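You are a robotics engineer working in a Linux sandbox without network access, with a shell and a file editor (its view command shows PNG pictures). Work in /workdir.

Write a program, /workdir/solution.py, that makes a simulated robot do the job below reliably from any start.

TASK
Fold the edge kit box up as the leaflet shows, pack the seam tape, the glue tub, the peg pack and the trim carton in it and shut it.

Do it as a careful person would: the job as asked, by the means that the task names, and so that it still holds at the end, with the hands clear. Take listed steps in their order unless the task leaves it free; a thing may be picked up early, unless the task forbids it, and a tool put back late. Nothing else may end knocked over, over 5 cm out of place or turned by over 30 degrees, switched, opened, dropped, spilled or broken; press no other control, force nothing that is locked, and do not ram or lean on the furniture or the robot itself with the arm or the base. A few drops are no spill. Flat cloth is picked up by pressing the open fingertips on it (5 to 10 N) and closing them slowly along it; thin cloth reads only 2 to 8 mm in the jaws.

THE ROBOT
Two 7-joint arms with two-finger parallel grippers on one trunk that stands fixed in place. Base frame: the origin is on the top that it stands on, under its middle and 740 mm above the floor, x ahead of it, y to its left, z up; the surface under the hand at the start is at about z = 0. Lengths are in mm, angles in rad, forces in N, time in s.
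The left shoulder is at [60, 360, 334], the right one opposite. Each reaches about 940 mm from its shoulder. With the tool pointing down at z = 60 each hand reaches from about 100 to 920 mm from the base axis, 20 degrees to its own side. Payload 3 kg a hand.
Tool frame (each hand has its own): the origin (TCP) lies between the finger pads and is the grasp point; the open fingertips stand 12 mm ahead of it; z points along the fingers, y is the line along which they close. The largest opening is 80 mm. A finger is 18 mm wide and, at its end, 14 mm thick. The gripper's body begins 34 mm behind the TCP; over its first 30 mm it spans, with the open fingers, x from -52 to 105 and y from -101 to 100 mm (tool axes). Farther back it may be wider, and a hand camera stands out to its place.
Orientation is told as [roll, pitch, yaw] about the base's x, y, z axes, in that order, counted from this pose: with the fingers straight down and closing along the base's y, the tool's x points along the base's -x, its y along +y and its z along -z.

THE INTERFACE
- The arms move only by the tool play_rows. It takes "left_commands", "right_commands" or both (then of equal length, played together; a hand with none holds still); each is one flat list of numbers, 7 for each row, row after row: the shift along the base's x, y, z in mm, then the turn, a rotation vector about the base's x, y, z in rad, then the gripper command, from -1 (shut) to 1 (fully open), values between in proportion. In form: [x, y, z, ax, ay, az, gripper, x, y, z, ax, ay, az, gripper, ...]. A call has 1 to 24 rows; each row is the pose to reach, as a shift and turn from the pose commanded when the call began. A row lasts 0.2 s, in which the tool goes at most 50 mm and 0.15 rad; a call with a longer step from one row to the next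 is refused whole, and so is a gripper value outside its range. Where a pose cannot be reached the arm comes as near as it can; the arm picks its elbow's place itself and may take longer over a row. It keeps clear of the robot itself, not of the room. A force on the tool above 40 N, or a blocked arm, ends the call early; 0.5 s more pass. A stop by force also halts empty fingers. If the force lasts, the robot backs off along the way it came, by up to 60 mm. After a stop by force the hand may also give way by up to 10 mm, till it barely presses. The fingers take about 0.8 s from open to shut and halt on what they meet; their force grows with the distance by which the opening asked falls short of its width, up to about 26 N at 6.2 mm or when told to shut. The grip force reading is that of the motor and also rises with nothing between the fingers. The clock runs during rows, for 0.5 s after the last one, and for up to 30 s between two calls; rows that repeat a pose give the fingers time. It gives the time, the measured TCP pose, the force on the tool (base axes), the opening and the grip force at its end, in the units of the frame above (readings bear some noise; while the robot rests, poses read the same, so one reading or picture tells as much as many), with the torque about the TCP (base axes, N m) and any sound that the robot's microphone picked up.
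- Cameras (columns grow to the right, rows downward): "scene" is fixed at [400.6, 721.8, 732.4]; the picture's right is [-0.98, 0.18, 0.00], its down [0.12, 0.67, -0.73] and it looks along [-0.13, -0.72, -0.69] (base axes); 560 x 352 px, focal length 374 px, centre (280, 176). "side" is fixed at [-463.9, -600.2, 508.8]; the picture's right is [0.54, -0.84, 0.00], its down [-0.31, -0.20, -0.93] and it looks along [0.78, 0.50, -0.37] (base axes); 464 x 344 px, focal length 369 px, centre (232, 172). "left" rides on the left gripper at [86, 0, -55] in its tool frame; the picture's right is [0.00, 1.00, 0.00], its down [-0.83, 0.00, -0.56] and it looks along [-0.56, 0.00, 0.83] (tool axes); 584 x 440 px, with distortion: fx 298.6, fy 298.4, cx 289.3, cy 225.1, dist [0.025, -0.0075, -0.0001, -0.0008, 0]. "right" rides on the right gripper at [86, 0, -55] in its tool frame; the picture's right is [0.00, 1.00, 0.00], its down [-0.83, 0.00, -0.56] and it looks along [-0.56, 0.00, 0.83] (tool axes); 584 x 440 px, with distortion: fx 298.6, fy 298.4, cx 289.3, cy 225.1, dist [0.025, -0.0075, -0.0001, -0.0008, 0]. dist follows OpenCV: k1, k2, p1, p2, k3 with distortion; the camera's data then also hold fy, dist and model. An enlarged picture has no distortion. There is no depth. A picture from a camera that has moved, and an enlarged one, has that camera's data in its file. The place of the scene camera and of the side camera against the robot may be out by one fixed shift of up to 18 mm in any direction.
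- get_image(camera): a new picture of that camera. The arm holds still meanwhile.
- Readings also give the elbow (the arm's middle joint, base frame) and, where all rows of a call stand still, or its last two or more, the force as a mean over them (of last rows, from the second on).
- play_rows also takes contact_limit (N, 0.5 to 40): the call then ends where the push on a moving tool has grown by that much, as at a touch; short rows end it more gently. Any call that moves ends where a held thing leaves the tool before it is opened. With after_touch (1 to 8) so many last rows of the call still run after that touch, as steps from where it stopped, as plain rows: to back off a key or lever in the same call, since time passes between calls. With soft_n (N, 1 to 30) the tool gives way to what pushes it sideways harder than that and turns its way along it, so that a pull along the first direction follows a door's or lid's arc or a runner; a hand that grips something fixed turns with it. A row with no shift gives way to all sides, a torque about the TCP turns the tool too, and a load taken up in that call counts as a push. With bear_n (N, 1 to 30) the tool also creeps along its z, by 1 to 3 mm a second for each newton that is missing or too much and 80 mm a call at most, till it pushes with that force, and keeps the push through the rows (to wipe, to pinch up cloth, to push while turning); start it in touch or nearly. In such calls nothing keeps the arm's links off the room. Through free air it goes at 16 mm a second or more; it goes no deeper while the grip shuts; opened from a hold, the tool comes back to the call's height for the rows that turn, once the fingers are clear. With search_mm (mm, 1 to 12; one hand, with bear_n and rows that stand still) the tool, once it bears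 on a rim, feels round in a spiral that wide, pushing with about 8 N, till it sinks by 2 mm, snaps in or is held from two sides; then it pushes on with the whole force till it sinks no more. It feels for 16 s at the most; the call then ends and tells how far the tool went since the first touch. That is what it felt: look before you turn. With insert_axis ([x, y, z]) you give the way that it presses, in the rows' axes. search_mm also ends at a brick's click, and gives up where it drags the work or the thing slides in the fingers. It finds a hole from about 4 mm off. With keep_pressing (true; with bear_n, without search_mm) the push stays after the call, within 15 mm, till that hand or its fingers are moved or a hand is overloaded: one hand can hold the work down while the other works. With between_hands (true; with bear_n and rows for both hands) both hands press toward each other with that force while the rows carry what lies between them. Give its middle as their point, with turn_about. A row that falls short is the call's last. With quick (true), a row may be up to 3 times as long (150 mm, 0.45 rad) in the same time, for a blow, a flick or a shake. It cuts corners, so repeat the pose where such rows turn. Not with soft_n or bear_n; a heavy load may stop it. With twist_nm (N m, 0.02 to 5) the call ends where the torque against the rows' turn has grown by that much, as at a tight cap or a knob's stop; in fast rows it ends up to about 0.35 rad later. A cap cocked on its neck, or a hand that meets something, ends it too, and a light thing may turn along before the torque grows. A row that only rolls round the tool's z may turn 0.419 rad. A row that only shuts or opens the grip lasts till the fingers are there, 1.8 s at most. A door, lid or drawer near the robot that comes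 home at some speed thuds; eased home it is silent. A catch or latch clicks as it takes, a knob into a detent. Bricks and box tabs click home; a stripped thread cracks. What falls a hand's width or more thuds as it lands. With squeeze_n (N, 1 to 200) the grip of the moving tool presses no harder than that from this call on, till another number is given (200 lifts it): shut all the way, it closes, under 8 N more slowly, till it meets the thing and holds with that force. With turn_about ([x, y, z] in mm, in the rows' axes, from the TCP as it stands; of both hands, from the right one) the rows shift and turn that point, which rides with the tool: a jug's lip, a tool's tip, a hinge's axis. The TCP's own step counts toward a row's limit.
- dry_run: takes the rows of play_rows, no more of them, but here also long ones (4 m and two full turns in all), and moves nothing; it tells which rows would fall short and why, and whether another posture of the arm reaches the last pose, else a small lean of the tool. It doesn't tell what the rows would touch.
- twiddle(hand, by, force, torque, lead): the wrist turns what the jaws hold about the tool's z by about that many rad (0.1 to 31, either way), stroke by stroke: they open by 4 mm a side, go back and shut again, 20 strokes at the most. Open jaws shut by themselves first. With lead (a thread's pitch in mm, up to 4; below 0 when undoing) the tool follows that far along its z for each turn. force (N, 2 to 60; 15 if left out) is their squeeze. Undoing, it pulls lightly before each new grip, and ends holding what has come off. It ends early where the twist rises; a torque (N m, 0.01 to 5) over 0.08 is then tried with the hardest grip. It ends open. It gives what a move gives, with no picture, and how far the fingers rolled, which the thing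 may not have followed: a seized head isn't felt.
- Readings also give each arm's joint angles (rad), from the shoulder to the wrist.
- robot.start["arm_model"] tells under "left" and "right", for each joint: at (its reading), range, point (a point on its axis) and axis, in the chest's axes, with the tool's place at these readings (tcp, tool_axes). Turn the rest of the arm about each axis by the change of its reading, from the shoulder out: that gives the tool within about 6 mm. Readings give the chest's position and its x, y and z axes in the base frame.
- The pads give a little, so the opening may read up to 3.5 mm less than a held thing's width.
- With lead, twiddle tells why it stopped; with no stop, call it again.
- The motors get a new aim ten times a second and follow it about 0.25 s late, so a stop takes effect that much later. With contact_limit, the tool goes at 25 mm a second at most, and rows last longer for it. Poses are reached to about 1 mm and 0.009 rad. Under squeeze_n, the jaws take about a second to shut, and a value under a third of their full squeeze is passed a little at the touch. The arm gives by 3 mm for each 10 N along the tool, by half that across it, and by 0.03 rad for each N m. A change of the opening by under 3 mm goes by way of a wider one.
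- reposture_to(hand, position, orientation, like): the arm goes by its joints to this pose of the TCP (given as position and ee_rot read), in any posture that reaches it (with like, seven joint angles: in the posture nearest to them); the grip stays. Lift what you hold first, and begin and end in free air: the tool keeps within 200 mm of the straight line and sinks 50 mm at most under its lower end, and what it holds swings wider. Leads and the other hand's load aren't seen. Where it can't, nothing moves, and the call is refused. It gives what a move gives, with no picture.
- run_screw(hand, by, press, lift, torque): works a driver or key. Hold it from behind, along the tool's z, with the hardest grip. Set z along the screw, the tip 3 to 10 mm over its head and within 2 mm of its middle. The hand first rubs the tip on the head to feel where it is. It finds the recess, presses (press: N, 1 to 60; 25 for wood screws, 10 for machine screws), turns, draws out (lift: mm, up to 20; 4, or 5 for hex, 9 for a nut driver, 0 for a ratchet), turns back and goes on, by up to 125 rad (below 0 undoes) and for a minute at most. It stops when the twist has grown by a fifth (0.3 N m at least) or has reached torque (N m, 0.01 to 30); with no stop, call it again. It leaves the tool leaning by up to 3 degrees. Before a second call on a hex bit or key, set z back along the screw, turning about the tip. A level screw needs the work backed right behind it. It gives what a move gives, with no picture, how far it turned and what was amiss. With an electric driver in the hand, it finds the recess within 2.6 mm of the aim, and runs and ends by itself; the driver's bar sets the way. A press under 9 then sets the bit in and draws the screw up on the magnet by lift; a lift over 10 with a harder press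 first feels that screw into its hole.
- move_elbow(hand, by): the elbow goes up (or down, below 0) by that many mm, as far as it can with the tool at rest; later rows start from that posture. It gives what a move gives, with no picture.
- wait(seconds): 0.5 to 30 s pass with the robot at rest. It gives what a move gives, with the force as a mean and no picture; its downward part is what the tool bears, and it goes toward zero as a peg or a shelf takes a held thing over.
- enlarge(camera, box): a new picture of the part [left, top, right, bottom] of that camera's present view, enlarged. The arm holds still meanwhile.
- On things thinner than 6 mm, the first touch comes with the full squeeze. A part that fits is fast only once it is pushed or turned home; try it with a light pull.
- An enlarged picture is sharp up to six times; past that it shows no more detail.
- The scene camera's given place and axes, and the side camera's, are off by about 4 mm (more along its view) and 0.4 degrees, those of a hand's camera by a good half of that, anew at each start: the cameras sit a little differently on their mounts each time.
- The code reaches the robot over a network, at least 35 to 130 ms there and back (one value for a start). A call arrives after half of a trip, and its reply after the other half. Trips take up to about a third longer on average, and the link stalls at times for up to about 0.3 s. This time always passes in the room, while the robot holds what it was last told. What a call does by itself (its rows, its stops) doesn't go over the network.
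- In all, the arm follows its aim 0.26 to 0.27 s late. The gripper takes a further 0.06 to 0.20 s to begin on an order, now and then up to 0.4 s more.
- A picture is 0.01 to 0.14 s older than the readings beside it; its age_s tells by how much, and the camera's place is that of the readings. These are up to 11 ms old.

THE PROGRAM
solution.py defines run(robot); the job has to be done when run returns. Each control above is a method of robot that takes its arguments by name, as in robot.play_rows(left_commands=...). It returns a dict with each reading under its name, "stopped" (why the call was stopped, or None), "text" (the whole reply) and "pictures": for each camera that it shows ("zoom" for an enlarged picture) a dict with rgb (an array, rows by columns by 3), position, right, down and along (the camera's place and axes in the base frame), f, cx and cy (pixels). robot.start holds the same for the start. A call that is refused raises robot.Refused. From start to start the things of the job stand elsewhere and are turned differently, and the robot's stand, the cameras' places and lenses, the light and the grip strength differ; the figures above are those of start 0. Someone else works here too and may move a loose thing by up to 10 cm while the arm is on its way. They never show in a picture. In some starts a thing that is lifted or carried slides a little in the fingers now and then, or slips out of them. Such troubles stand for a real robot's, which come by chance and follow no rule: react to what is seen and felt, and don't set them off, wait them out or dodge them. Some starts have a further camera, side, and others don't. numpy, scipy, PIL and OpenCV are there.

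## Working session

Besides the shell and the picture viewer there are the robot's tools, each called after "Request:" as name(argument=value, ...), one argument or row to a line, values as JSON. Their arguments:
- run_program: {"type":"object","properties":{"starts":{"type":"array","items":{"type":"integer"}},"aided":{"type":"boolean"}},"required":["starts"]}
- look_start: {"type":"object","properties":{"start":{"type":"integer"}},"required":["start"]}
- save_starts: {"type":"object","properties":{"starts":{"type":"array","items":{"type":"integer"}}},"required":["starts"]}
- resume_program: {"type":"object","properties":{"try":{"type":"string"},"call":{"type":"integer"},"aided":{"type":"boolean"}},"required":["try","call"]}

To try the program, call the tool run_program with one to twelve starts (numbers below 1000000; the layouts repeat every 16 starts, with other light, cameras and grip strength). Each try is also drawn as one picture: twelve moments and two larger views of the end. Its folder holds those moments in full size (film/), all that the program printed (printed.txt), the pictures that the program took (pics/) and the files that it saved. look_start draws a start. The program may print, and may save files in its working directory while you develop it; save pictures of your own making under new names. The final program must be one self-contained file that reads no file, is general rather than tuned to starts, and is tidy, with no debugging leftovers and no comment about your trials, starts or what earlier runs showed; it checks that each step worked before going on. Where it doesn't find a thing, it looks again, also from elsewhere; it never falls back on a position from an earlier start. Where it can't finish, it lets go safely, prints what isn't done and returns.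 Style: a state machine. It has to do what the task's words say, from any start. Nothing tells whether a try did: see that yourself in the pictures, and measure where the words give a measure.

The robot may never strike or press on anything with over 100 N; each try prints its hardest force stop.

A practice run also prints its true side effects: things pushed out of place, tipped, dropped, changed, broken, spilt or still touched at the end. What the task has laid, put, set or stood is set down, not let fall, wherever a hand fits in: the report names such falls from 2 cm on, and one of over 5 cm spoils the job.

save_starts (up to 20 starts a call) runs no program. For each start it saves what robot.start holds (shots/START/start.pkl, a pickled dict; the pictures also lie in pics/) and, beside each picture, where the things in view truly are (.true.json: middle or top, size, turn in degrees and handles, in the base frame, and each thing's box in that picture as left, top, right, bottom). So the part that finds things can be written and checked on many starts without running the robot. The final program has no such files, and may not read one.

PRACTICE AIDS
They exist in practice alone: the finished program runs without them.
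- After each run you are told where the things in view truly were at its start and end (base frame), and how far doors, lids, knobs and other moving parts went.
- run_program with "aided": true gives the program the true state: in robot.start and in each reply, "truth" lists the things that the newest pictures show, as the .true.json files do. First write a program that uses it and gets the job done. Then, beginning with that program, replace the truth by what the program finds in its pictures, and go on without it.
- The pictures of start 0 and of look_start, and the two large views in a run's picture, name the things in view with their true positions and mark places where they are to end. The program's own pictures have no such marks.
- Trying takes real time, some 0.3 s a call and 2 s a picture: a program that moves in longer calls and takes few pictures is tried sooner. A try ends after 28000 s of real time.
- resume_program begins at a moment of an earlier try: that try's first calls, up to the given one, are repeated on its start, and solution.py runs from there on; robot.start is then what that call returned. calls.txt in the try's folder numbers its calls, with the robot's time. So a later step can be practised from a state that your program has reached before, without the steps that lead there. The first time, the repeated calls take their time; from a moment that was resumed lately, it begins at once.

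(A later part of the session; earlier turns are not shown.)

```bash
cd /workdir && wc -l src/* && cat build.sh && cat fk.sh && cat fake2.py
```

```text
  220 src/10_geometry.py
  260 src/20_vision.py
  229 src/30_motion.py
  117 src/40_bench.py
  461 src/50_folding.py
  394 src/60_packing.py
   90 src/70_job.py
 1771 total
#!/bin/bash
# ./build.sh            -> final program
# ./build.sh dev [file] -> with the logging wrapper (and a further file of overrides)
cd /workdir; cat src/[1-7]*.py > solution.py
if [ "$1" = dev ]; then cat dev.py $2 >> solution.py; fi
python3 -m py_compile solution.py && wc -l solution.py
#!/bin/bash
cd /workdir
(timeout 570 python3 fake2.py 0 1 2 3 4 5 6 7 > tmp/a.txt 2>&1 & timeout 570 python3 fake2.py 8 9 10 11 12 13 14 15 > tmp/b.txt 2>&1; wait)
cat tmp/a.txt tmp/b.txt | grep -v "^ *File\|^ *[~^]\|^    [a-z]" | sed -e 's/seam tape/T/g;s/glue tub/G/g;s/peg pack/P/g;s/trim carton/C/g;s/\.0//g;s/ |clear the table//' | cut -c1-150 | head -${1:-90}
"""Kinematic dry run of the whole program: python errors, reach, arm gaps, clearances."""
import sys,glob,json,re,math,pickle,os
import numpy as np
sys.path.insert(0,'/workdir')
import armsim
from fake import Fake,HANDS as H2,R0
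from kin import ARM
from scipy.spatial.transform import Rotation as Rot
os.makedirs('/workdir/tmp/fk',exist_ok=True); os.chdir('/workdir/tmp/fk')
parts=sorted(glob.glob('/workdir/src/[1-7]*.py'))
src=''.join((open(p).read() if '30_' in p or '70_' in p else open(p).read().replace('raise Trouble(','fake_warn(')) for p in parts)+open('/workdir/dev.py').read()
open('fk_src.py','w').write(src)
WARN=[]
def fake_warn(m):
    if re.search('between the fingers|missed|close up|not in their slots',m): return
    print('   WARN',m)
    if 'no room' in m or 'does not get at' in m: raise Trouble(m)
exec(compile(src,'/workdir/tmp/fk/fk_src.py','exec'))
def truth(n):
    T={}
    for f in glob.glob(f'/workdir/shots/{n}/pics/*.true.json'):
        d=json.load(open(f))
        for x in d if isinstance(d,list) else d['things']: T[x['name']]=x
    return T
class Fake2(Fake):
    def __init__(s,n):
        super().__init__(n); s.T=truth(n); s.marks={}; s.start['truth']=[]
    def mark(s,key,d,limit,what=''):
        if d<limit:
            k=(re.sub(r':\d+','',s.at)+'|'+D_['job'].state,key)
            if k not in s.marks or d<s.marks[k][0]: s.marks[k]=(d,what,s.at)
    def note(s):
        if s.at.startswith('tour:4'): return
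        g=armsim.gap(s.q['left'],s.q['right']); s.mark('arms',g[0],-19,'/'.join(g[1:]))
        P={h:Pose(*ARM[h].fk(s.q[h])[:2]) for h in H2}
        lf=s.T['box leaflet']; LF=Frame(*lf['centre'][:2],wrap(lf['yaw']+90,0,180))
        for h,o in(H2,H2[::-1]):
            pts=HP_@P[h].R.T+P[h].p
            if np.linalg.norm(P[h].p-P[o].p)<330:
                d,n=hand_sdf_(pts,P[o]); s.mark('hands',d,8,f'{o}.{n}')
            pts=np.vstack([pts,[P[h].p+P[h].R@(x,y*(s.w[h]/2+t),z) for x in(-9,9) for y in(-1,1) for t,z in((12,12),(26,-20))]])
            x,y,z=LF.local(pts).T
            d=np.maximum(np.maximum(np.abs(y)-210,(np.abs(x)-96*(1-z/265))*0.94),z-265).min(); s.mark('leaflet',d,12,h)
            s.mark('wall',s.wall-pts[:,0].max(),5,h)
            for *c,r,hh in ROBOT_FEET: s.mark('feet',np.maximum(np.linalg.norm(pts[:,:2]-c,axis=1)-r,pts[:,2]-hh).min(),3,h+str(c))
            for n,(a,b,r) in armsim.capsules(h,s.q[h]).items():
                s.mark('mast-arm',armsim.segd(a,b,np.array([0,0.,100]),np.array([-160,0.,700]))-r-16,5,h+'.'+n)
                if n in('fore','bulge','l6','l67','elbow'):
                    x,y,z=LF.local(np.linspace(a,b,5)).T
                    s.mark('leaflet-arm',np.maximum(np.maximum(np.abs(y)-210,(np.abs(x)-96*(1-z/265))*0.94),z-265).min()-r,8,h+'.'+n)
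            job=D_['job']
            if job and job.bench.box is not None:
                for it,pl in job.bench.places.items():
                    if it in job.packer.packed or re.search('take|lower|set_down|park|fetch|release|pack|slide|convey',s.at): continue
                    L=pl.local(pts); q=np.abs(L-(0,0,it.height/2))-(it.length/2,it.width/2,it.height/2)
                    s.mark('item',np.linalg.norm(np.maximum(q,0),axis=1).min(),10,h+' '+it.name)
    def play_rows(s,**kw):
        s.at=where_(); touch=re.match('hold_down|lift_edge|carry_blank|lock_front|lower:3',s.at)
        for h in H2:
            c=kw.get(h+'_commands')
            if c:
                c=np.array(c).reshape(-1,7); Rs=Rot.from_rotvec(np.vstack([np.zeros(3),c[:,3:6]]))
                assert (Rs[1:]*Rs[:-1].inv()).magnitude().max()<=0.15, s.at
        if 'contact_limit' in kw and not touch: kw.pop('contact_limit')
        s.err=0; o=super().play_rows(**kw); s.mark('reach',-s.err,-1)
        if o['stopped']: o['stopped']='changed by as much as was asked'
        return o
    def reposture_to(s,**kw): s.at=where_(); return super().reposture_to(**kw)
    def dry_run(s,**kw):
        (k,c),=kw.items(); h=k.split('_')[0]; c=np.array(c).reshape(-1,7); q=s.q[h].copy(); p0,Ra=s.p[h],s.R[h]; o={'text':''}
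        for row in c:
            p1=s.p[h]+row[:3]; Rb=Rot.from_rotvec(row[3:6]).as_matrix()@s.R[h]; w=Rot.from_matrix(Rb@Ra.T).as_rotvec()
            for u in np.linspace(0,1,9)[1:]: q,e=armsim.track(h,q,p0+u*(p1-p0),Rot.from_rotvec(u*w).as_matrix()@Ra)
            if e>1.5: o[h+' hand would fall short']=e
            p0,Ra=p1,Rb
        return o
    def get_image(s,camera): return {'pictures':{camera:None}}
def survey(self):
    self.tour(); r=self.arms.robot; T=r.T; b=T['edge kit box']; self.box=Frame(*b['centre'][:2],b['yaw'])
    lf=T['box leaflet']; self.leaflet=Frame(*lf['centre'][:2],wrap(lf['yaw']+90,0,180)); self.wall=r.wall
    for it in ITEMS: self.places[it]=Frame(*T[it.name]['centre'][:2],0 if it.round else wrap(T[it.name]['yaw'],0,180))
    P=TABLE.places(); bare=(P[...,0]<r.wall)&(P[...,1]<600)
    bolt=[x for n,x in T.items() if n not in[i.name for i in ITEMS] and 'edge kit' not in n and 'leaflet' not in n and 'size' in x]
    ob=[Frame(*x['centre'][:2],x['yaw']).point([(*p,0) for p in rectangle(-x['size'][0]/2,x['size'][0]/2,-x['size'][1]/2,x['size'][1]/2)]) for x in bolt]
    if r.show: print([(x['name'],x['centre'],x['size'],x['yaw']) for x in bolt])
    edge=min([x['centre'][1]-85 for x in bolt if x['centre'][1]<-300 and x['size'][0]*x['size'][1]>40000] or [-860]); bare&=P[...,1]>edge
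    ob+=[self.leaflet.point([(*p,0) for p in LEAFLET])]+[Frame(60,y).point([(*p,0) for p in circle(85)]) for y in(360,-360)]
    self.bare=np.uint8(bare)&(1-TABLE.draw(*ob))
    D_['fit']=Fit(self.box,{},0,0)
def find_box(self,views): self.folds={**self.folds,**self.hoped}; self.hoped={}; return True
Bench.survey=survey; Bench.find_box=find_box; Bench.view=lambda self,h:None; Packer.spot=lambda self,*a:True; Packer.holds=lambda s:bool(s.held); Bench.find_items=lambda *a:None
if __name__=='__main__':
    STOP_AT_=os.environ.get('STOP')
    for n in map(int,sys.argv[1:]):
        r=Fake2(n); r.wall=664 if n in(4,8,10) else 712; r.show=os.environ.get('SHOW'); D_['job']=None; print('## layout',n); run(r)
        job=D_['job']; print('   t',round(r.t),*[f'{i.name}{fr_(f)}' for i,f in job.bench.places.items()])
        for (at,key),(d,what,full) in r.marks.items(): print(f'   {key} {d:.0f} {what} @ {full} |{at.split("|")[1]}')
```

```bash
cd /workdir && cat src/60_packing*
```

```text
# ---------------------------------------------------------------- handling the items

WORK_AREA = ((40, 160), (100, -120), (183, -275), (360, -290), (392, -260), (445, -130), (440, 60), (390, 300))
PARKING = (350, -420, 0)
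LANE = 365.0          # up to this x a hand may turn freely
GRIP_HEIGHT = 7.5     # of the fingertips over an item's foot
ITEM_SQUEEZE = 14
CARRY_HEIGHT = 32     # of an item's foot, which passes over the other items
OVER_THE_WALL = 62
GATE = (60, -165)     # where an item is lifted over the front wall, in the box frame
ACROSS = BASE.tool(90)
LEANS = (14, 22, 26, 30, 36, 42, 47, 52)
Held = namedtuple('Held', 'item size')


def in_lane(pose):
    return moved(pose, (min(0.0, LANE - pose.p[0]), 0, 0))


def hover(grip):
    """The pose from which the hand looks at an item."""
    return raised(backed_off(grip, 65), 45)


def descent(grip):
    """The pose from which the hand feels its way down to the grip."""
    return backed_off(raised(grip, 12), 16 / -grip.R[2, 2])


def in_work_area(item, place, margin):
    area = np.float32(WORK_AREA)
    return max(cv2.pointPolygonTest(area, (x, y), True) for x, y, _ in footprint(item, place)) > -margin


def span(item, place, R):
    """The item's size along the line on which the fingers close."""
    return item.length if abs(R[:, 1] @ place.Q[:, 0]) > 0.7 else item.width


def item_grip(item, place, R, foot=0.0):
    """The pose in which the open fingers stand round the item. A hand that leans far has to grip higher."""
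    height = GRIP_HEIGHT + 4 + np.interp(math.degrees(math.acos(min(1.0, -R[2, 2]))), (40, 52), (0, 4))
    return place.put((0, 0, foot + height), R, min(80, span(item, place, R) + 16), (0, 0, TIP - 4))


def carried(grip, origin, place):
    """The grip, moved along with its item from one place to another."""
    return Pose(place.point(origin.local(grip.p)), place.Q @ origin.Q.T @ grip.R, grip.opening)


def lifted(grip):
    """The item is drawn out the way that the hand came, where nothing overhangs it."""
    return kept_off('right', backed_off(grip, CARRY_HEIGHT / -grip.R[2, 2]), 5)


def haul(start, grip):
    """The way on which the held item is carried to over the place where that grip sets it down."""
    return route('right', start, raised(grip, CARRY_HEIGHT, 0))


class Packer:
    """The steps in which the right hand moves the items: out of the way at first, and into the box later."""

    def __init__(self, arms, bench):
        self.arms, self.bench, self.held, self.packed = arms, bench, None, set()

    # -- planning

    def others(self, item):
        return TABLE.draw(*(footprint(other, place) for other, place in self.bench.places.items() if other != item))

    def fixtures(self):
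        """The mask of the box and of all that is not seen to be bare table, with a margin for what overhangs."""
        return TABLE.grow(TABLE.draw(*plates(self.bench.box, self.bench.folds)) | 1 - cv2.medianBlur(self.bench.bare, 5), 20)

    def open_spots(self, item, taken):
        """The places, off the mask `taken`, with room round them for the item and the fingers."""
        room = np.ones(((item.width + 56) // 8 * 2 + 1, (item.length + 20) // 8 * 2 + 1), np.uint8)
        spots = TABLE.places()[cv2.dilate(taken | self.fixtures(), room) == 0]
        distance = np.linalg.norm(spots[:, :2] - SHOULDER['right'], axis=1)
        return spots[(distance > NEAREST_WRIST + 20) & (distance < 700) & (spots[:, 0] > 250) & (spots[:, 1] < -60)]

    def room(self, grip, space):
        """By how much the hand keeps off everything. `space` holds the distances from the low things on the table."""
        tips = [(0, side * (grip.opening / 2 + 6), TIP) for side in (-1, 1)]
        points = grip.p + np.vstack([HAND_POINTS, tips]) @ grip.R.T
        return min(*map(self.bench.clearance, (grip, lifted(grip), hover(grip))),
                   *(TABLE.at(space, point) - 9 for point in points if point[2] < 30))

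    def grips(self, item, place, leans=(0,)):
        """The grips that could take the item from that place, the best first. The wrist leans away from the camera."""
        space, options = TABLE.distances(self.others(item)), []
        holds = [(yaw, 0) for yaw in range(0, 360, 15 if item.round else 180)]
        if leans[0] and not item.round:
            holds += [(yaw, share * (item.length / 2 - 16)) for yaw in (0, 180) for share in (-1, -0.5, 0.5, 1)]
            holds += [(yaw, 0) for yaw in (90, 270) if item.length < 75]
        for (yaw, offset), lean in product(holds, leans):
            yaw += place.yaw
            grip = item_grip(item, place.child(offset, 0), BASE.tool(yaw, lean, yaw))
            x, y, _ = wrist_place('right', grip)
            reach = shoulder_room('right', grip, backed_off(grip, CARRY_HEIGHT), hover(grip)) + (lean / 2 or -8)
            if abs(wrap(yaw - math.degrees(math.atan2(y, x)) - 45)) < 150 and reach > 0:
                gap = min(reach, self.room(grip, space))
                effort = lean + span(item, place, grip.R) + 0.04 * abs(wrap(yaw - 90)) + abs(offset) / 3
                options += [(effort - 2 * min(gap, 10), grip)] * int(gap > 0)
        return [grip for _, grip in sorted(options, key=lambda option: option[0])]

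    def parking_spot(self, item):
        spots = self.open_spots(item, TABLE.draw(WORK_AREA) | self.others(item))
        space = TABLE.distances(self.others(item))
        for x, y, _ in spots[np.argsort(np.linalg.norm(spots - PARKING, axis=1))]:
            place = Frame(x, y, 90)
            if not in_work_area(item, place, 24) and self.room(item_grip(item, place, ACROSS), space) > 8:
                return place
        raise Trouble(f'there is no room for the {item.name}')

    def handy_spot(self, item, grip):
        """The nearest spot at which that grip can put the item without turning it, and the upright hand can take it."""
        origin, others = self.bench.places[item], self.others(item)
        spots, space = self.open_spots(item, TABLE.grow(others, 25)), TABLE.distances(others | 1 - self.bench.bare)
        for x, y, _ in spots[np.argsort(np.linalg.norm(spots - origin.o, axis=1))][:3000:2]:
            place = Frame(x, y, origin.yaw)
            if self.room(carried(grip, origin, place), space) > 10 and self.grips(item, place):
                return place
        return None

    def is_parked(self, item):
        place = self.bench.places[item]
        return not in_work_area(item, place, 14) and bool(self.grips(item, place))

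    def approach(self, grip):
        """The way to where the hand looks at the item before it takes it."""
        x = hover(grip).p[0]
        gate = moved(hover(grip), (np.clip(x, 240, LANE) - x, 0, 60))
        return route('right', self.arms.aim['right'], kept_off('right', gate, 15)) + [hover(grip)]

    def can_follow(self, grip, *path):
        """Whether the hand can go to the grip, lift the item and carry it along the path."""
        path = self.approach(grip) + [descent(grip), grip, lifted(grip), *path]
        return min(map(self.bench.clearance, self.arms.rows('right', path, 40, 15))) > 0 and self.arms.reaches('right', path)

    # -- taking and setting down

    def spot(self, view, item, foot=0.0):
        """Find the item in the picture, about where it is thought to be. Tells whether it is seen."""
        known = self.bench.places[item]
        score, place = fit_item(view, item, known, foot)
        if score > 0.95:
            yaw = known.yaw if item.round else wrap(place.yaw, known.yaw, 180)
            self.bench.places[item] = Frame(*place.o[:2], yaw)
        return score > 0.95

    def look_at(self, item):
        if not self.spot(self.bench.view('right'), item):
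            raise Trouble(f'the {item.name} is not where it was')
        return self.bench.places[item]

    def holds(self):
        return bool(self.held) and -6 < self.arms.width('right') - self.held.size < 3

    def check_held(self):
        if not self.holds():
            raise Trouble(f'the {self.held.item.name} is not between the fingers')

    def take(self, item, grip):
        """Grip the item and lift it, unless it is found to lie elsewhere by now. Gives the grip that holds it."""
        known = self.bench.places[item]
        self.arms.move('right', *self.approach(grip))
        place = self.look_at(item)
        if np.linalg.norm(place.o - known.o) > 15 or abs(place.yaw - known.yaw) > 15:
            self.withdraw()
            return None
        grip = carried(grip, known, place)
        self.grasp(item, grip)
        self.convey(lifted(grip), step=10)
        return grip

    def grasp(self, item, grip):
        arms = self.arms
        arms.move('right', descent(grip))
        if arms.feel('right', grip, 4, step=4) and arms.pose('right').p[2] > grip.p[2] + 3:
            raise Trouble(f'a finger came down on something beside the {item.name}')
        arms.stay('right', 2, 0, squeeze_n=ITEM_SQUEEZE)
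        self.held = Held(item, span(item, self.bench.places[item], grip.R))
        self.check_held()

    def convey(self, *path, step=25):
        self.arms.move('right', *[raised(pose, 0, 0) for pose in path], step=step, carrying=True)
        self.check_held()

    def lower(self, grip):
        """Lower the held item till it bears on something. Tells whether that was about at the pose `grip`.

        An item that hangs aslant touches early, and a firmer push sets it right.
        """
        if not all(self.arms.feel('right', raised(grip, 8, 0), force, step) for force, step in ((3, 5), (8, 2))):
            self.arms.move('right', raised(grip, -6, 0), contact_limit=2, step=1.5)
        return self.arms.pose('right').p[2] - grip.p[2] < 14

    def release(self, play):
        self.arms.stay('right', 3, min(80, self.held.size + play))
        self.held = None

    def withdraw(self):
        self.arms.move('right', kept_off('right', raised(in_lane(self.arms.aim['right']), 70), 10))

    def set_down(self, place, grip, *path):
        """Carry the held item along the path and put it at that place, if the table turns out to be free there."""
        item = self.held.item
        self.convey(*path, raised(grip, CARRY_HEIGHT))
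        if not self.lower(grip):
            self.convey(raised(grip, CARRY_HEIGHT), step=10)
            self.bench.bare &= 1 - TABLE.draw(footprint(item, place))
            return
        self.release(16)
        self.bench.places[item] = place
        self.arms.move('right', raised(grip, 30), hover(grip), step=20)
        self.look_at(item)
        self.withdraw()

    def put_aside(self):
        """Set down whatever the hand still holds, where it is."""
        if self.holds():
            self.arms.sync('right')
            self.lower(raised(self.arms.aim['right'], GRIP_HEIGHT + CARD - self.arms.tip('right')[2]))
            self.release(8)
        self.held = None

    # -- clearing the table

    def park(self):
        """Put the held item at a free spot outside the work area."""
        while self.held:
            place = self.parking_spot(self.held.item)
            start, grip = in_lane(self.arms.aim['right']), item_grip(self.held.item, place, ACROSS)
            self.set_down(place, grip, start, *haul(start, in_lane(grip)))

    def fetch(self, item, grip, place):
        """Carry the item, without turning it, to that handier place, or to another if that one is not free."""
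        grip, origin = self.take(item, grip), self.bench.places[item]
        while self.held:
            if not place:
                raise Trouble(f'there is no room for the {item.name}')
            place = Frame(*place.o[:2], origin.yaw)
            goal = carried(grip, origin, place)
            self.set_down(place, goal, *haul(self.arms.aim['right'], goal))
            place = self.held and self.handy_spot(item, grip)
        self.arms.home(['right'])

    def get_at(self, items):
        """Take up one of the items or, if the upright hand can take none, fetch one with the hand leaning."""
        places = self.bench.places
        self.arms.travel(left=ASIDE['left'])
        for item in items:
            for grip in self.grips(item, places[item])[:8]:
                if self.can_follow(grip):
                    return self.take(item, grip)
        for item in sorted(items, key=lambda item: -places[item].o[0]):
            for grip in filter(self.can_follow, self.grips(item, places[item], LEANS)[:60]):
                place = self.handy_spot(item, grip)
                if place and self.can_follow(grip, *haul(lifted(grip), carried(grip, places[item], place))):
                    return self.fetch(item, grip, place)
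        raise Trouble('the hand does not get at the ' + ' or the '.join(item.name for item in items))

    def clear_table(self):
        for _ in range(4 * len(ITEMS)):
            in_the_way = [item for item in ITEMS if not self.is_parked(item)]
            if not in_the_way:
                return self.bench.look()
            self.get_at(in_the_way)
            self.park()
        raise Trouble('the table is not clear')

    # -- packing

    def carry_in(self, item):
        """Take the item from the table, see how it sits in the fingers and lift it over the front wall."""
        arms, box = self.arms, self.bench.box
        for _ in range(3):
            if not self.held:
                self.get_at([item])
        if not self.held:
            raise Trouble(f'the {item.name} does not come within reach')
        start, gate = arms.aim['right'], box.child(*GATE, 90)
        before = item_grip(item, gate, box.tool(90), CARRY_HEIGHT)
        out = in_lane(moved(start, (0, min(0.0, before.p[1] - start.p[1]), 0)))
        self.convey(out, *route('right', out, before))
        crept = held_offset(self.bench.view('right'), item, gate, CARRY_HEIGHT)
        self.convey(raised(before, OVER_THE_WALL - CARRY_HEIGHT), step=20)
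        self.stow(item, crept if abs(crept) > 3 else 0)

    def stow(self, item, crept=0):
        """Set the held item down at its berth. It has crept that far along the box's y in the fingers."""
        arms, box = self.arms, self.bench.box
        goal = item_grip(item, box.child(item.berth[0], item.berth[1] - crept, 90), box.tool(90), CARD)
        self.bench.places[item] = box.child(*item.berth, 90)
        self.convey(raised(goal, OVER_THE_WALL - CARD), step=20)
        if not self.lower(goal):
            before = item_grip(item, box.child(*GATE, 90), box.tool(90), OVER_THE_WALL)
            self.convey(raised(goal, OVER_THE_WALL - CARD), before, step=15)
            self.park()
            raise Trouble(f'the {item.name} came down on something')
        self.release(8)
        arms.move('right', raised(goal, 32, arms.aim['right'].opening), step=8)

    def look_in(self, item):
        """Find the item in the box, and with it those that are packed already."""
        self.arms.rise(100, ['right'])
        for station in ((0, 0, 170), (35, -30, 150), (10, 30, 195)):
            self.arms.travel(right=self.bench.box.put(station, self.bench.box.tool(90), 80))
            view = self.bench.view('right')
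            if self.spot(view, item, CARD):
                for other in self.packed:
                    self.spot(view, other, CARD)
                return
        raise Trouble(f'the {item.name} is not seen in the box')

    def is_at_berth(self, item, distance, angle):
        box, place = self.bench.box, self.bench.places[item]
        turned = not item.round and abs(wrap(place.yaw - box.yaw - 90, 0, 180)) > angle
        return np.abs(box.local(place.o)[:2] - item.berth).max() < distance and not turned

    def grip_in_box(self, item):
        """A grip on the item where it lies in the box, if the fingers have room for one."""
        box, place, space = self.bench.box, self.bench.places[item], TABLE.distances(self.others(item))
        yaws = (90, 75, 105, 60, 120, 45, 135, 30, 150, 15, 0) if item.round else [wrap(place.yaw - box.yaw, 80, 180)]
        for yaw in yaws:
            grip = item_grip(item, place, box.tool(yaw), CARD)._replace(opening=item.width + 10)
            knuckles = [(x, s * (grip.opening / 2 + KNUCKLE), 0) for x in (-FINGER_HALF, FINGER_HALF) for s in (-1, 1)]
            x, y, _ = box.local(grip.p + knuckles @ grip.R.T).T
            if np.abs(x).max() < 84 and np.abs(y).max() < 73 and self.room(grip, space) > 0:
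                return grip
        return None

    def drag(self, item):
        """Draw the item off the walls, toward its berth, with the fingertips on its top."""
        arms, box, place = self.arms, self.bench.box, self.bench.places[item]
        here = box.local(place.o)
        way = (*item.berth, 0) - here
        out = -here / max(1.0, np.linalg.norm(here)) * (item.width + item.hole) / 4 * item.round
        along_front = 73 - abs(here[1]) < 84 - abs(here[0])
        top = box.put(here + out - (CARD + item.height) * DOWN, box.tool(90 if along_front else 0), 0)
        arms.travel(right=raised(top, 50))
        if not arms.feel('right', raised(top, -6), 2, step=3):
            raise Trouble(f'the fingers missed the {item.name}')
        arms.bear('right', 4, 3)
        way *= min(1.0, 28 / np.linalg.norm(way))
        arms.shift('right', box.Q @ way, step=3, bear_n=4, insert_axis=DOWN.tolist())
        self.bench.places[item] = Frame(*box.point(here + way)[:2], place.yaw)

    def stow_again(self, item):
        """Take up an item that lies amiss in the box and set it down anew, or else make room for the fingers."""
        grip = self.grip_in_box(item)
        if grip:
            self.arms.travel(right=raised(grip, 70))
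            self.grasp(item, grip)
            self.convey(raised(grip, OVER_THE_WALL - CARD), step=10)
            self.stow(item)
        else:
            self.drag(item)
        self.look_in(item)

    def slide(self, item):
        """Push the item along the floor with the shut fingers, which have no room to set it down by a wall."""
        def pusher(x, z):
            return box.put((x - way * (item.width / 2 + FINGER_THICK), y, z), box.tool(90), 0)

        arms, box, way = self.arms, self.bench.box, math.copysign(1, item.slide)
        start, y, _ = box.local(self.bench.places[item].o) - (8 * way, 0, 0)
        arms.move('right', pusher(start, 100), pusher(start, 42), step=20)
        if arms.feel('right', pusher(start, 11), 3, step=5):
            raise Trouble(f'a finger came down on the {item.name}')
        arms.feel('right', pusher(item.berth[0] + item.slide, 11), 4, step=4)
        arms.shift('right', -3 * way * box.Q[:, 0], step=3)
        self.bench.places[item] = box.child(item.berth[0] + item.slide, y, 90)
        self.look_in(item)

    def pack(self, item):
        """An item that is in the box beforehand may have fallen there, so it is set down anew."""
        fallen = self.bench.is_boxed(item)
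        if not fallen:
            self.carry_in(item)
        self.look_in(item)
        for attempt in range(4):
            if fallen and attempt == 0 or not self.is_at_berth(item, 4.5 + attempt, 8):
                self.stow_again(item)
        if item.slide and self.is_at_berth(item, 12, 12):
            self.slide(item)
        x, y, _ = self.bench.box.local(footprint(item, self.bench.places[item])).T
        if np.abs(x).max() > 81 or y.min() < -68 or y.max() > 80:
            raise Trouble(f'the {item.name} is in the way of the lid')
        self.packed.add(item)
        self.bench.look()
```

```bash
cd /workdir && cat src/40_bench* src/70_job* dev.py
```

```text
# ---------------------------------------------------------------- what the cameras have shown

TRAY = {name: 90.0 for name in ('left side', 'right side', 'left front ear', 'right front ear',
                                'front wall', 'wall top', 'inner wall')}

# The robot's mast and the feet of its arms, as upright cylinders: x, y, radius and height.
ROBOT_FEET = ([(0, 0, 55, 80), (30, 0, 42, 122), (-75, 0, 42, 122), (-15, 0, 30, 200), (-45, 0, 32, 300), (-70, 0, 32, 400)]
              + [(x, y, *size) for y in (-360, 360) for x, *size in ((60, 78, 100), (60, 66, 400), (-15, 92, 100))])


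def camera_over(x, y, z):
    """The pose in which the hand's camera looks straight down from that place."""
    return BASE.put((x, y, z), BASE.tool(0, CAMERA_TILT, 0), 80, CAMERA)


class Bench:
    """Looks at the table and keeps what is known of the box, the items and their surroundings."""

    def __init__(self, arms):
        self.arms = arms
        self.seats = {hand: np.zeros(6) for hand in HANDS}
        self.casts = {hand: [] for hand in HANDS}
        self.box, self.folds = None, {}
        self.hoped = {}         # the fold angles that the present step should leave
        self.settled = set()    # the folds that are done and no longer measured
        self.places, self.bare, self.leaflet, self.wall = {}, None, None, None
        self.tours = 0

    def view(self, hand):
        picture = self.arms.call('get_image', camera=hand)['pictures'][hand]
        if self.arms.width(hand) > 78 and len(self.casts[hand]) < 4:
            self.casts[hand].append(colour_cast(picture))
        return View(picture, self.seats[hand], np.median(self.casts[hand], 0))

    def views(self):
        return [self.view(hand) for hand in HANDS]

    def tour(self):
        """Pictures of the whole table, taken from other places each time."""
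        dx, dy = ((0, 0), (30, -110), (-20, -50))[self.tours % 3]
        self.tours += 1
        self.arms.rise(320)
        stations = ((BASE.put((400, 150 + dy, 318), TOOL_DOWN, 80), BASE.put((400, -280 + dy, 318), TOOL_DOWN, 80)),
                    (camera_over(260 + dx, 20 + dy, 450), camera_over(260 + dx, -330 + 2 * dy, 450)),
                    (camera_over(260 + dx, 310, 420), camera_over(260 + dx, -30, 420)))
        views = []
        for left, right in stations:
            self.arms.travel(left=left, right=right)
            views += self.views()
        self.arms.home()
        return views + self.views()

    def survey(self):
        """Find the flat blank, by which the cameras are set right, and all that stands round it."""
        views = self.tour()
        fit = fit_box(views, *align_box(views, search_box(views, {}), {})[1:], seats=list(self.seats.values()))
        if fit.matched < 500 or fit.share < 0.8:
            raise Trouble('the flat box is not found')
        self.box, self.bare = fit.box, bare_table(views, fit.box, {})
        self.leaflet = search_leaflet(self.bare)
        self.wall = TABLE.places()[self.bare.sum(1) > 40, 0, 0].max()
        self.find_items(views, ITEMS)
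        spots = TABLE.draw(*(footprint(item, place) for item, place in self.places.items()))
        self.bare |= TABLE.grow(spots, 25)

    def find_items(self, views, items):
        for item in items:
            score, place = search_item(views, item, TABLE.draw(*plates(self.box, self.folds)))
            if score > 0.85:
                self.places[item] = place
            elif not self.is_boxed(item):
                raise Trouble(f'the {item.name} is not found')

    def is_boxed(self, item):
        return self.angle('front wall') > 80 and np.abs(self.box.local(self.places[item].o)).max() < 80

    def find_box(self, views):
        """Find the box again, with its folds as they were or as the last step should have left them."""
        before = {**dict.fromkeys(self.hoped, 0.0), **self.folds}
        guesses = [{**before, **self.hoped}] + [before] * bool(self.hoped)
        free = [name for name in before if name not in self.settled and not name.endswith('ear')]
        for start in (lambda folds: self.box, lambda folds: search_box(views, folds)):
            _, box, folds = max((align_box(views, start(folds), folds, free) for folds in guesses), key=lambda a: a[0])
            fit = fit_box(views, box, folds, free)
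            if fit.matched > 40 and fit.share > 0.7:
                self.box, self.folds, self.hoped = fit.box, fit.folds, {}
                return True
        return False

    def look(self):
        """Take the hands out of the way and see where and how the box stands."""
        self.arms.home()
        if not (self.find_box(self.views()) or self.find_box(self.tour())):
            raise Trouble('the box is not found')

    def glance(self):
        """See where the box stands without moving the hands."""
        if not self.find_box(self.views()):
            raise Trouble('the box is not where it was')

    def angle(self, name):
        return self.folds.get(name, 0.0)

    def expect(self, name, low, high):
        if not low <= self.angle(name) <= high:
            raise Trouble(f'the {name} stands at {self.angle(name):.0f} degrees')

    def clearance(self, pose):
        """How far a hand in that pose keeps off the leaflet, the wall behind the table and the robot's feet."""
        points = pose.p + HAND_POINTS @ pose.R.T
        x, y, z = self.leaflet.local(points).T
        gaps = [np.maximum(np.abs(y) - 210, np.abs(x) - 96 * (1 - z / 265)) - 2, self.wall - points[:, 0] - 5]
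        gaps += [np.maximum(np.linalg.norm(points[:, :2] - centre, axis=1) - radius, points[:, 2] - height)
                 for *centre, radius, height in ROBOT_FEET]
        return np.min(gaps)


# ---------------------------------------------------------------- the state machine

TRIES = 6


class Job:
    """Runs the states in turn. A state acts, checks what it did and raises Trouble if that is not right."""

    def __init__(self, robot):
        self.arms = Arms(robot)
        self.bench = Bench(self.arms)
        self.folder, self.packer = folder, packer = Folder(self.arms, self.bench), Packer(self.arms, self.bench)
        self.states = {
            'find everything': self.bench.survey,
            'clear the table': packer.clear_table,
            'fold up the left side': partial(folder.fold_side, 'left'),
            'fold up the right side': partial(folder.fold_side, 'right'),
            'turn in the right front ear': partial(folder.fold_front_ear, 'right'),
            'turn in the left front ear': partial(folder.fold_front_ear, 'left'),
            'roll and lock the front wall': folder.fold_front,
            'turn in the back ears': folder.fold_back_ears,
            'crease the flap': folder.fold_flap,
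            'crease the left wing': partial(folder.fold_wing, 'left'),
            'crease the right wing': partial(folder.fold_wing, 'right'),
            'lift the lid': folder.lift_lid,
            'raise the back wall': folder.raise_back_wall,
            **{'pack the ' + item.name: partial(self.pack, item) for item in ITEMS},
            'shut the lid': folder.shut_lid,
        }
        self.state = next(iter(self.states))

    def pack(self, item):
        self.folder.bring(PACK_AT)
        self.packer.pack(item)

    def let_go(self):
        """Set down what is held, open the fingers and draw the hands back."""
        arms = self.arms
        with suppress(OutOfReach):
            self.packer.put_aside()
        for hand in HANDS:
            arms.sync(hand)
            if arms.aim[hand].opening == 0 and arms.width(hand) > 0.8:
                with suppress(OutOfReach):
                    arms.stay(hand, 3, min(80, arms.width(hand) + 20))
        for hand in HANDS:
            if arms.tip(hand)[2] < 170:
                clear = raised(arms.aim[hand], 12)
                with suppress(OutOfReach):
                    arms.roam({hand: [clear, kept_off(hand, backed_off(clear, 30), 0)]}, 8)
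        arms.home()

    def recover(self):
        self.let_go()
        if self.state == 'find everything':
            return
        if self.state.startswith(('clear', 'pack')):
            self.bench.find_items(self.bench.tour(), [item for item in ITEMS if item not in self.packer.packed])
        self.bench.look()

    def remaining(self):
        names = list(self.states)
        return names[names.index(self.state):]

    def run(self):
        failures = 0
        while self.state:
            try:
                if failures:
                    self.recover()
                self.states[self.state]()
            except Trouble as trouble:
                failures += 1
                print(f'Could not {self.state}: {trouble}.')
                if failures == TRIES:
                    return self.give_up()
            else:
                self.state, failures = next(iter(self.remaining()[1:]), None), 0
        print('The box is folded, packed and shut.')

    def give_up(self):
        try:
            self.let_go()
        except Trouble as trouble:
            print(f'Could not draw the hands back: {trouble}.')
        print('Not done: ' + ', '.join(self.remaining()) + '.')


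def run(robot):
    Job(robot).run()


# ================================================================ development logging (not part of the final program)
import pickle, time, sys, base64, zlib, traceback
np.set_printoptions(precision=1, suppress=True, linewidth=220)
D_ = dict(n=0, t=0.0, known={}, things={}, t0=time.time(), box=None, job=None, pics=[], cpu=0.0, tilt=0, notes=[])
LOG_ = open('log.txt', 'w')
QLOG_ = open('joints.txt', 'w')
RENAME_ = {'lid flap': 'flap', 'left lid wing': 'left wing', 'right lid wing': 'right wing'}
RESUME_ = None
STOP_AT_ = None
PATCH_ = lambda job: None


def log(*a):
    print(*a, file=LOG_, flush=True)


def ab_(n):
    return 'LID' if n == 'lid' else 'FL' if n == 'flap' else ''.join(w[0] for w in n.split()).upper()


def v_(v, d=1):
    return '(' + ','.join(f'{x:.{d}f}' for x in v) + ')'


def fr_(f):
    return f'({f.o[0]:.1f},{f.o[1]:.1f},{f.yaw:.1f})'


def remember_(reply):
    truth = reply.get('truth') or []
    changed = {}
    for x in truth:
        if 'now' in x:
            n = RENAME_.get(x['name'][13:], x['name'][13:])
            if abs(D_['known'].get(n, 0) - x['now']) >= 1:
                changed[n] = x['now']
            D_['known'][n] = x['now']
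        elif 'centre' in x:
            D_['things'][x['name']] = x
    b = [x for x in truth if x['name'] == 'edge kit box']
    if b:
        box = Frame(*b[0]['centre'][:2], b[0]['yaw'])
        D_['tilt'] = b[0]['tilt']
        C = {'right side': (111, 0), 'left side': (-111, 0), 'front wall': (0, -106), 'back wall': (0, 106), 'lid': (0, 207),
             'wall top': (0, -134), 'flap': (0, 303.4)}
        T = panel_frames(D_['known'])
        a, w = [(0, 0)], [b[0]['centre'][:2]]
        for x in truth:
            n = RENAME_.get(x['name'][13:], x['name'][13:])
            if n in C and (n not in ('lid', 'flap') or any(y['name'].endswith('back wall') for y in truth)):
                a.append((T[n][0] @ [*C[n], 1.5] + T[n][1])[:2]); w.append(x['centre'][:2])
        if len(a) > 3:
            a, w = np.array(a, float), np.array(w, float)
            a0, w0 = a - a.mean(0), w - w.mean(0)
            yaw = math.degrees(math.atan2((a0[:, 0] * w0[:, 1] - a0[:, 1] * w0[:, 0]).sum(), (a0 * w0).sum()))
            box = Frame(*(w.mean(0) - turn_z(yaw)[:2, :2] @ a.mean(0)), yaw)
        D_['box'] = box
    return changed


HB_ = {'body': ((0, 0, -67), (20, 102, 33)), 'mid': ((0, 0, -72), (31, 55, 28)), 'small': ((-40, 0, -61), (12, 18, 19)),
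       'cam': ((90, 0, -62), (15, 18, 18)), 'brk': ((50, 0, -76), (30, 8, 12))}


def hand_sdf_(P, pose):
    L = (P - pose.p) @ pose.R
    o = {}
    for n, (c, h) in HB_.items():
        q = np.abs(L - c) - h
        o[n] = (np.linalg.norm(np.maximum(q, 0), axis=1) + np.minimum(q.max(1), 0)).min()
    o['wrist'] = (np.linalg.norm(L - np.c_[np.zeros((len(L), 2)), np.clip(L[:, 2], -225, -135)], axis=1) - 46).min()
    n = min(o, key=o.get)
    return o[n], n


def hp_():
    o = []
    for c, h in HB_.values():
        G = np.array(np.meshgrid(*[np.linspace(-v, v, max(2, int(v / 6) + 1)) for v in h])).reshape(3, -1).T
        o.append(G[(np.abs(np.abs(G) - h) < 1e-6).sum(1) >= 2] + c)
    o.append([(46 * math.cos(a), 46 * math.sin(a), z) for a in np.arange(0, 6.28, 0.4) for z in range(-260, -100, 25)])
    return np.vstack(o)


HP_ = hp_()


def where_():
    f, names = sys._getframe(2), []
    while f:
        c = f.f_code
        s = f.f_locals.get('self')
        if isinstance(s, (Folder, Packer, Bench, Job)) and c.co_name not in ('run',) and not c.co_name.endswith('_'):
            names.append(f'{c.co_name}:{f.f_lineno - c.co_firstlineno}')
        f = f.f_back
    return '<'.join(names[:2])


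plain_call_ = Arms.call


def call_(self, control, **arguments):
    at = where_()
    try:
        reply = plain_call_(self, control, **arguments)
    except Trouble as e:
        log(D_['n'], at, 'REFUSED', str(e)[:300])
        raise
    D_['n'] += 1
    D_['t'] = reply.get('clock', D_['t'])
    changed = remember_(reply)
    angles = ' '.join(f'{ab_(k)}={v:.0f}' for k, v in changed.items())
    if control == 'dry_run':
        log(D_['n'], at, 'dry', [(k, str(v)[:160]) for k, v in reply.items() if 'short' in k])
    elif control == 'get_image':
        D_['pics'].append((D_['n'], arguments['camera']))
        if angles:
            log(D_['n'], at, 'img |', angles)
    else:
        X = D_['box'] or (D_['job'].bench.box if D_['job'] else None) or BASE
        in_base = 'lower' in at and 'pack' not in at or any(w in at for w in ('take', 'park', 'fetch', 'tour', 'set_down', 'withdraw'))
        F = BASE if in_base else X
        s, poses = '', {}
        for h in HANDS:
            R = Rotation.from_euler('xyz', reply[h + '_ee_rot']).as_matrix() @ TOOL_DOWN
            poses[h] = Pose(np.array(reply[h + '_position'], float), R)
            force = np.array(reply.get(h + '_mean force', reply[h + '_force']), float)
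            if h + '_commands' in arguments or arguments.get('hand') == h or np.linalg.norm(force) > 1.8:
                s += f' {h[0].upper()}{v_(F.local(poses[h].p + 12 * R[:, 2]))}'
                s += f' F{v_(force @ F.Q)}' if np.linalg.norm(force) > 1.0 else ''
                s += f' w{reply[h + "_grip_width"]:.1f}'
        for h, o in (HANDS, HANDS[::-1]):
            d, n = hand_sdf_(HP_ @ poses[o].R.T + poses[o].p, poses[h])
            if d < 10:
                s += f' !{h}.{n}-hand {d:.0f}'
        text, stop = reply['text'], reply['stopped']
        print(D_['n'], at or '-', *reply['left_joint angles'], *reply['right_joint angles'], file=QLOG_, flush=True)
        for h in HANDS:
            q = np.array(reply[h + '_joint angles'])
            lo, hi = np.array(self.robot.start['arm_model'][h]['range']).T if 'arm_model' in self.robot.start else (-9, 9)
            if (np.minimum(q - lo, hi - q) < 0.03).any() or 'out of reach' in text:
                s += f' q{h[0]}' + v_(q, 2)
        notes = [m for m in re.findall(r'heard: [^\n]*|row \d+: the [^\n]{0,80}|leant on[^\n]{0,60}', text)]
        if stop:
            notes.append('touch' if 'as much as was asked' in stop else 'STOP ' + stop[:150])
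        b = D_['box']
        log(D_['n'], f't{D_["t"]:.0f}', at, control if control != 'play_rows' else '', s, '|', angles,
            (fr_(b) + (f' tilt{D_["tilt"]}' if D_['tilt'] else '')) if b and not in_base else '', *notes)
    return reply


Arms.call = call_
plain_find_ = Bench.find_box
plain_fit_ = fit_box


def fit_box(*a, **k):
    D_['fit'] = plain_fit_(*a, **k)
    return D_['fit']


def compare_(bench, tag):
    T, f = D_['box'], D_['fit']
    s = f'  FIT {tag} {fr_(f.box)} n{f.matched} {f.share:.2f}'
    if T:
        s += f' err{v_([*T.local(f.box.o)[:2], f.box.yaw - T.yaw])}'
    s += ' ' + ' '.join(f'{ab_(k)}={v:.0f}/{D_["known"].get(k, 0):.0f}' for k, v in f.folds.items() if k not in bench.settled)
    log(s)


def find_box_(self, views):
    before = dict(box=(*self.box.o[:2], self.box.yaw), folds=dict(self.folds), hoped=dict(self.hoped), locked=set(self.settled),
                  seats={h: s.copy() for h, s in self.seats.items()}, pics=D_['pics'][-len(views):], known=dict(D_['known']),
                  true=D_['box'] and (*D_['box'].o[:2], D_['box'].yaw), at=where_())
    t = time.process_time()
    ok = plain_find_(self, views)
    compare_(self, f'{"ok" if ok else "FAILED"} {time.process_time() - t:.1f}s')
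    D_.setdefault('looks', []).append(before)
    pickle.dump(D_['looks'], open('looks.pkl', 'wb'))
    return ok


Bench.find_box = find_box_
plain_fit_item_ = fit_item


def fit_item(view, item, near, foot=0.0, **k):
    score, place = plain_fit_item_(view, item, near, foot, **k)
    x = D_['things'].get(item.name)
    s = f'  SPOT {item.name} {score:.2f} {fr_(place)} moved{v_((place.o - near.o)[:2])}'
    if x:
        s += f' err{v_(place.o[:2] - x["centre"][:2])} {0 if item.round else wrap(place.yaw - x["yaw"], 0, 180):.0f} z{x["foot_top_z"]} tilt{x["tilt"]}'
    if foot:
        s += f' inbox{v_(D_["job"].bench.box.local(place.o)[:2])}'
    log(s, 'pic', D_['pics'][-1:])
    return score, place


plain_offset_ = held_offset


def held_offset(view, item, place, foot):
    o, x = plain_offset_(view, item, place, foot), D_['things'].get(item.name)
    log(f'  HELD {item.name} {o}', x and f'true {place.local(x["centre"])[0]:.1f} z{x["foot_top_z"]} tilt{x["tilt"]}', 'pic', D_['pics'][-1:])
    return o


def snapshot_(job):
    b, p = job.bench, job.packer
    fr = lambda f: f and (*map(float, f.o[:2]), float(f.yaw))
    return dict(n=D_['n'], t=D_['t'], state=job.state, box=fr(b.box), folds={k: float(v) for k, v in b.folds.items()},
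                hoped={k: float(v) for k, v in b.hoped.items()},
                locked=sorted(b.settled), places={i.name: fr(f) for i, f in b.places.items()},
                bare=None if b.bare is None else np.packbits(b.bare).tobytes(), leaflet=fr(b.leaflet),
                wall=b.wall and float(b.wall), seats={h: s.tolist() for h, s in b.seats.items()},
                packed=[i.name for i in p.packed], casts={h: np.array(c).tolist() for h, c in b.casts.items()}, known=dict(D_['known']), tours=b.tours)


def restore_(job, s):
    b, p, I = job.bench, job.packer, {i.name: i for i in ITEMS}
    job.state, b.box, b.folds, b.hoped, b.settled = s['state'], Frame(*s['box']), s['folds'], s['hoped'], set(s['locked'])
    b.places = {I[n]: Frame(*f) for n, f in s['places'].items()}
    b.bare = np.unpackbits(np.frombuffer(s['bare'], np.uint8))[:TABLE.shape[0] * TABLE.shape[1]].reshape(TABLE.shape).copy()
    b.leaflet, b.wall, b.tours = Frame(*s['leaflet']), s['wall'], s['tours']
    b.seats = {h: np.array(v) for h, v in s['seats'].items()}
    p.packed = {I[n] for n in s["packed"]}
    b.casts = s.get('casts', b.casts)
    D_['known'].update(s['known'])
    D_['n'] += s['n']
    PATCH_(job)


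class Quit_(Exception):
    pass


def run(robot):
    if RESUME_:
        robot.start = {**robot.start, **robot.wait(seconds=0.5)}
        D_['n'] += 1
    job = D_['job'] = Job(robot)
    remember_(robot.start)
    if RESUME_:
        restore_(job, pickle.loads(zlib.decompress(base64.b64decode(RESUME_))))
    snaps = []

    def wrapped(name, state):
        def step_():
            if name == STOP_AT_:
                raise Quit_
            snaps.append(snapshot_(job))
            pickle.dump(snaps, open('snaps.pkl', 'wb'))
            log(f'=== {name} | call {D_["n"]} t{D_["t"]:.0f} real {time.time() - D_["t0"]:.0f}')
            try:
                state()
            except Trouble as e:
                log(f'*** TROUBLE in {name}: {e}')
                raise
            if name == 'find everything':
                compare_(job.bench, 'survey')
                log('  leaflet', fr_(job.bench.leaflet), 'wall', job.bench.wall, *[f'{i.name}{fr_(f)}' for i, f in job.bench.places.items()])
        return step_

    job.states = {name: wrapped(name, state) for name, state in job.states.items()}
    plain_recover = job.recover

    def recover_():
        try:
            plain_recover()
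        except Trouble as e:
            log(f'*** TROUBLE in recovery: {e}')
            raise

    job.recover = recover_
    try:
        job.run()
    except Quit_:
        pass
    except Exception:
        log('*** CRASH', traceback.format_exc())
        print(traceback.format_exc()[-600:])
    log(f'=== END state={job.state} call {D_["n"]} t{D_["t"]:.0f} real {time.time() - D_["t0"]:.0f}')
```

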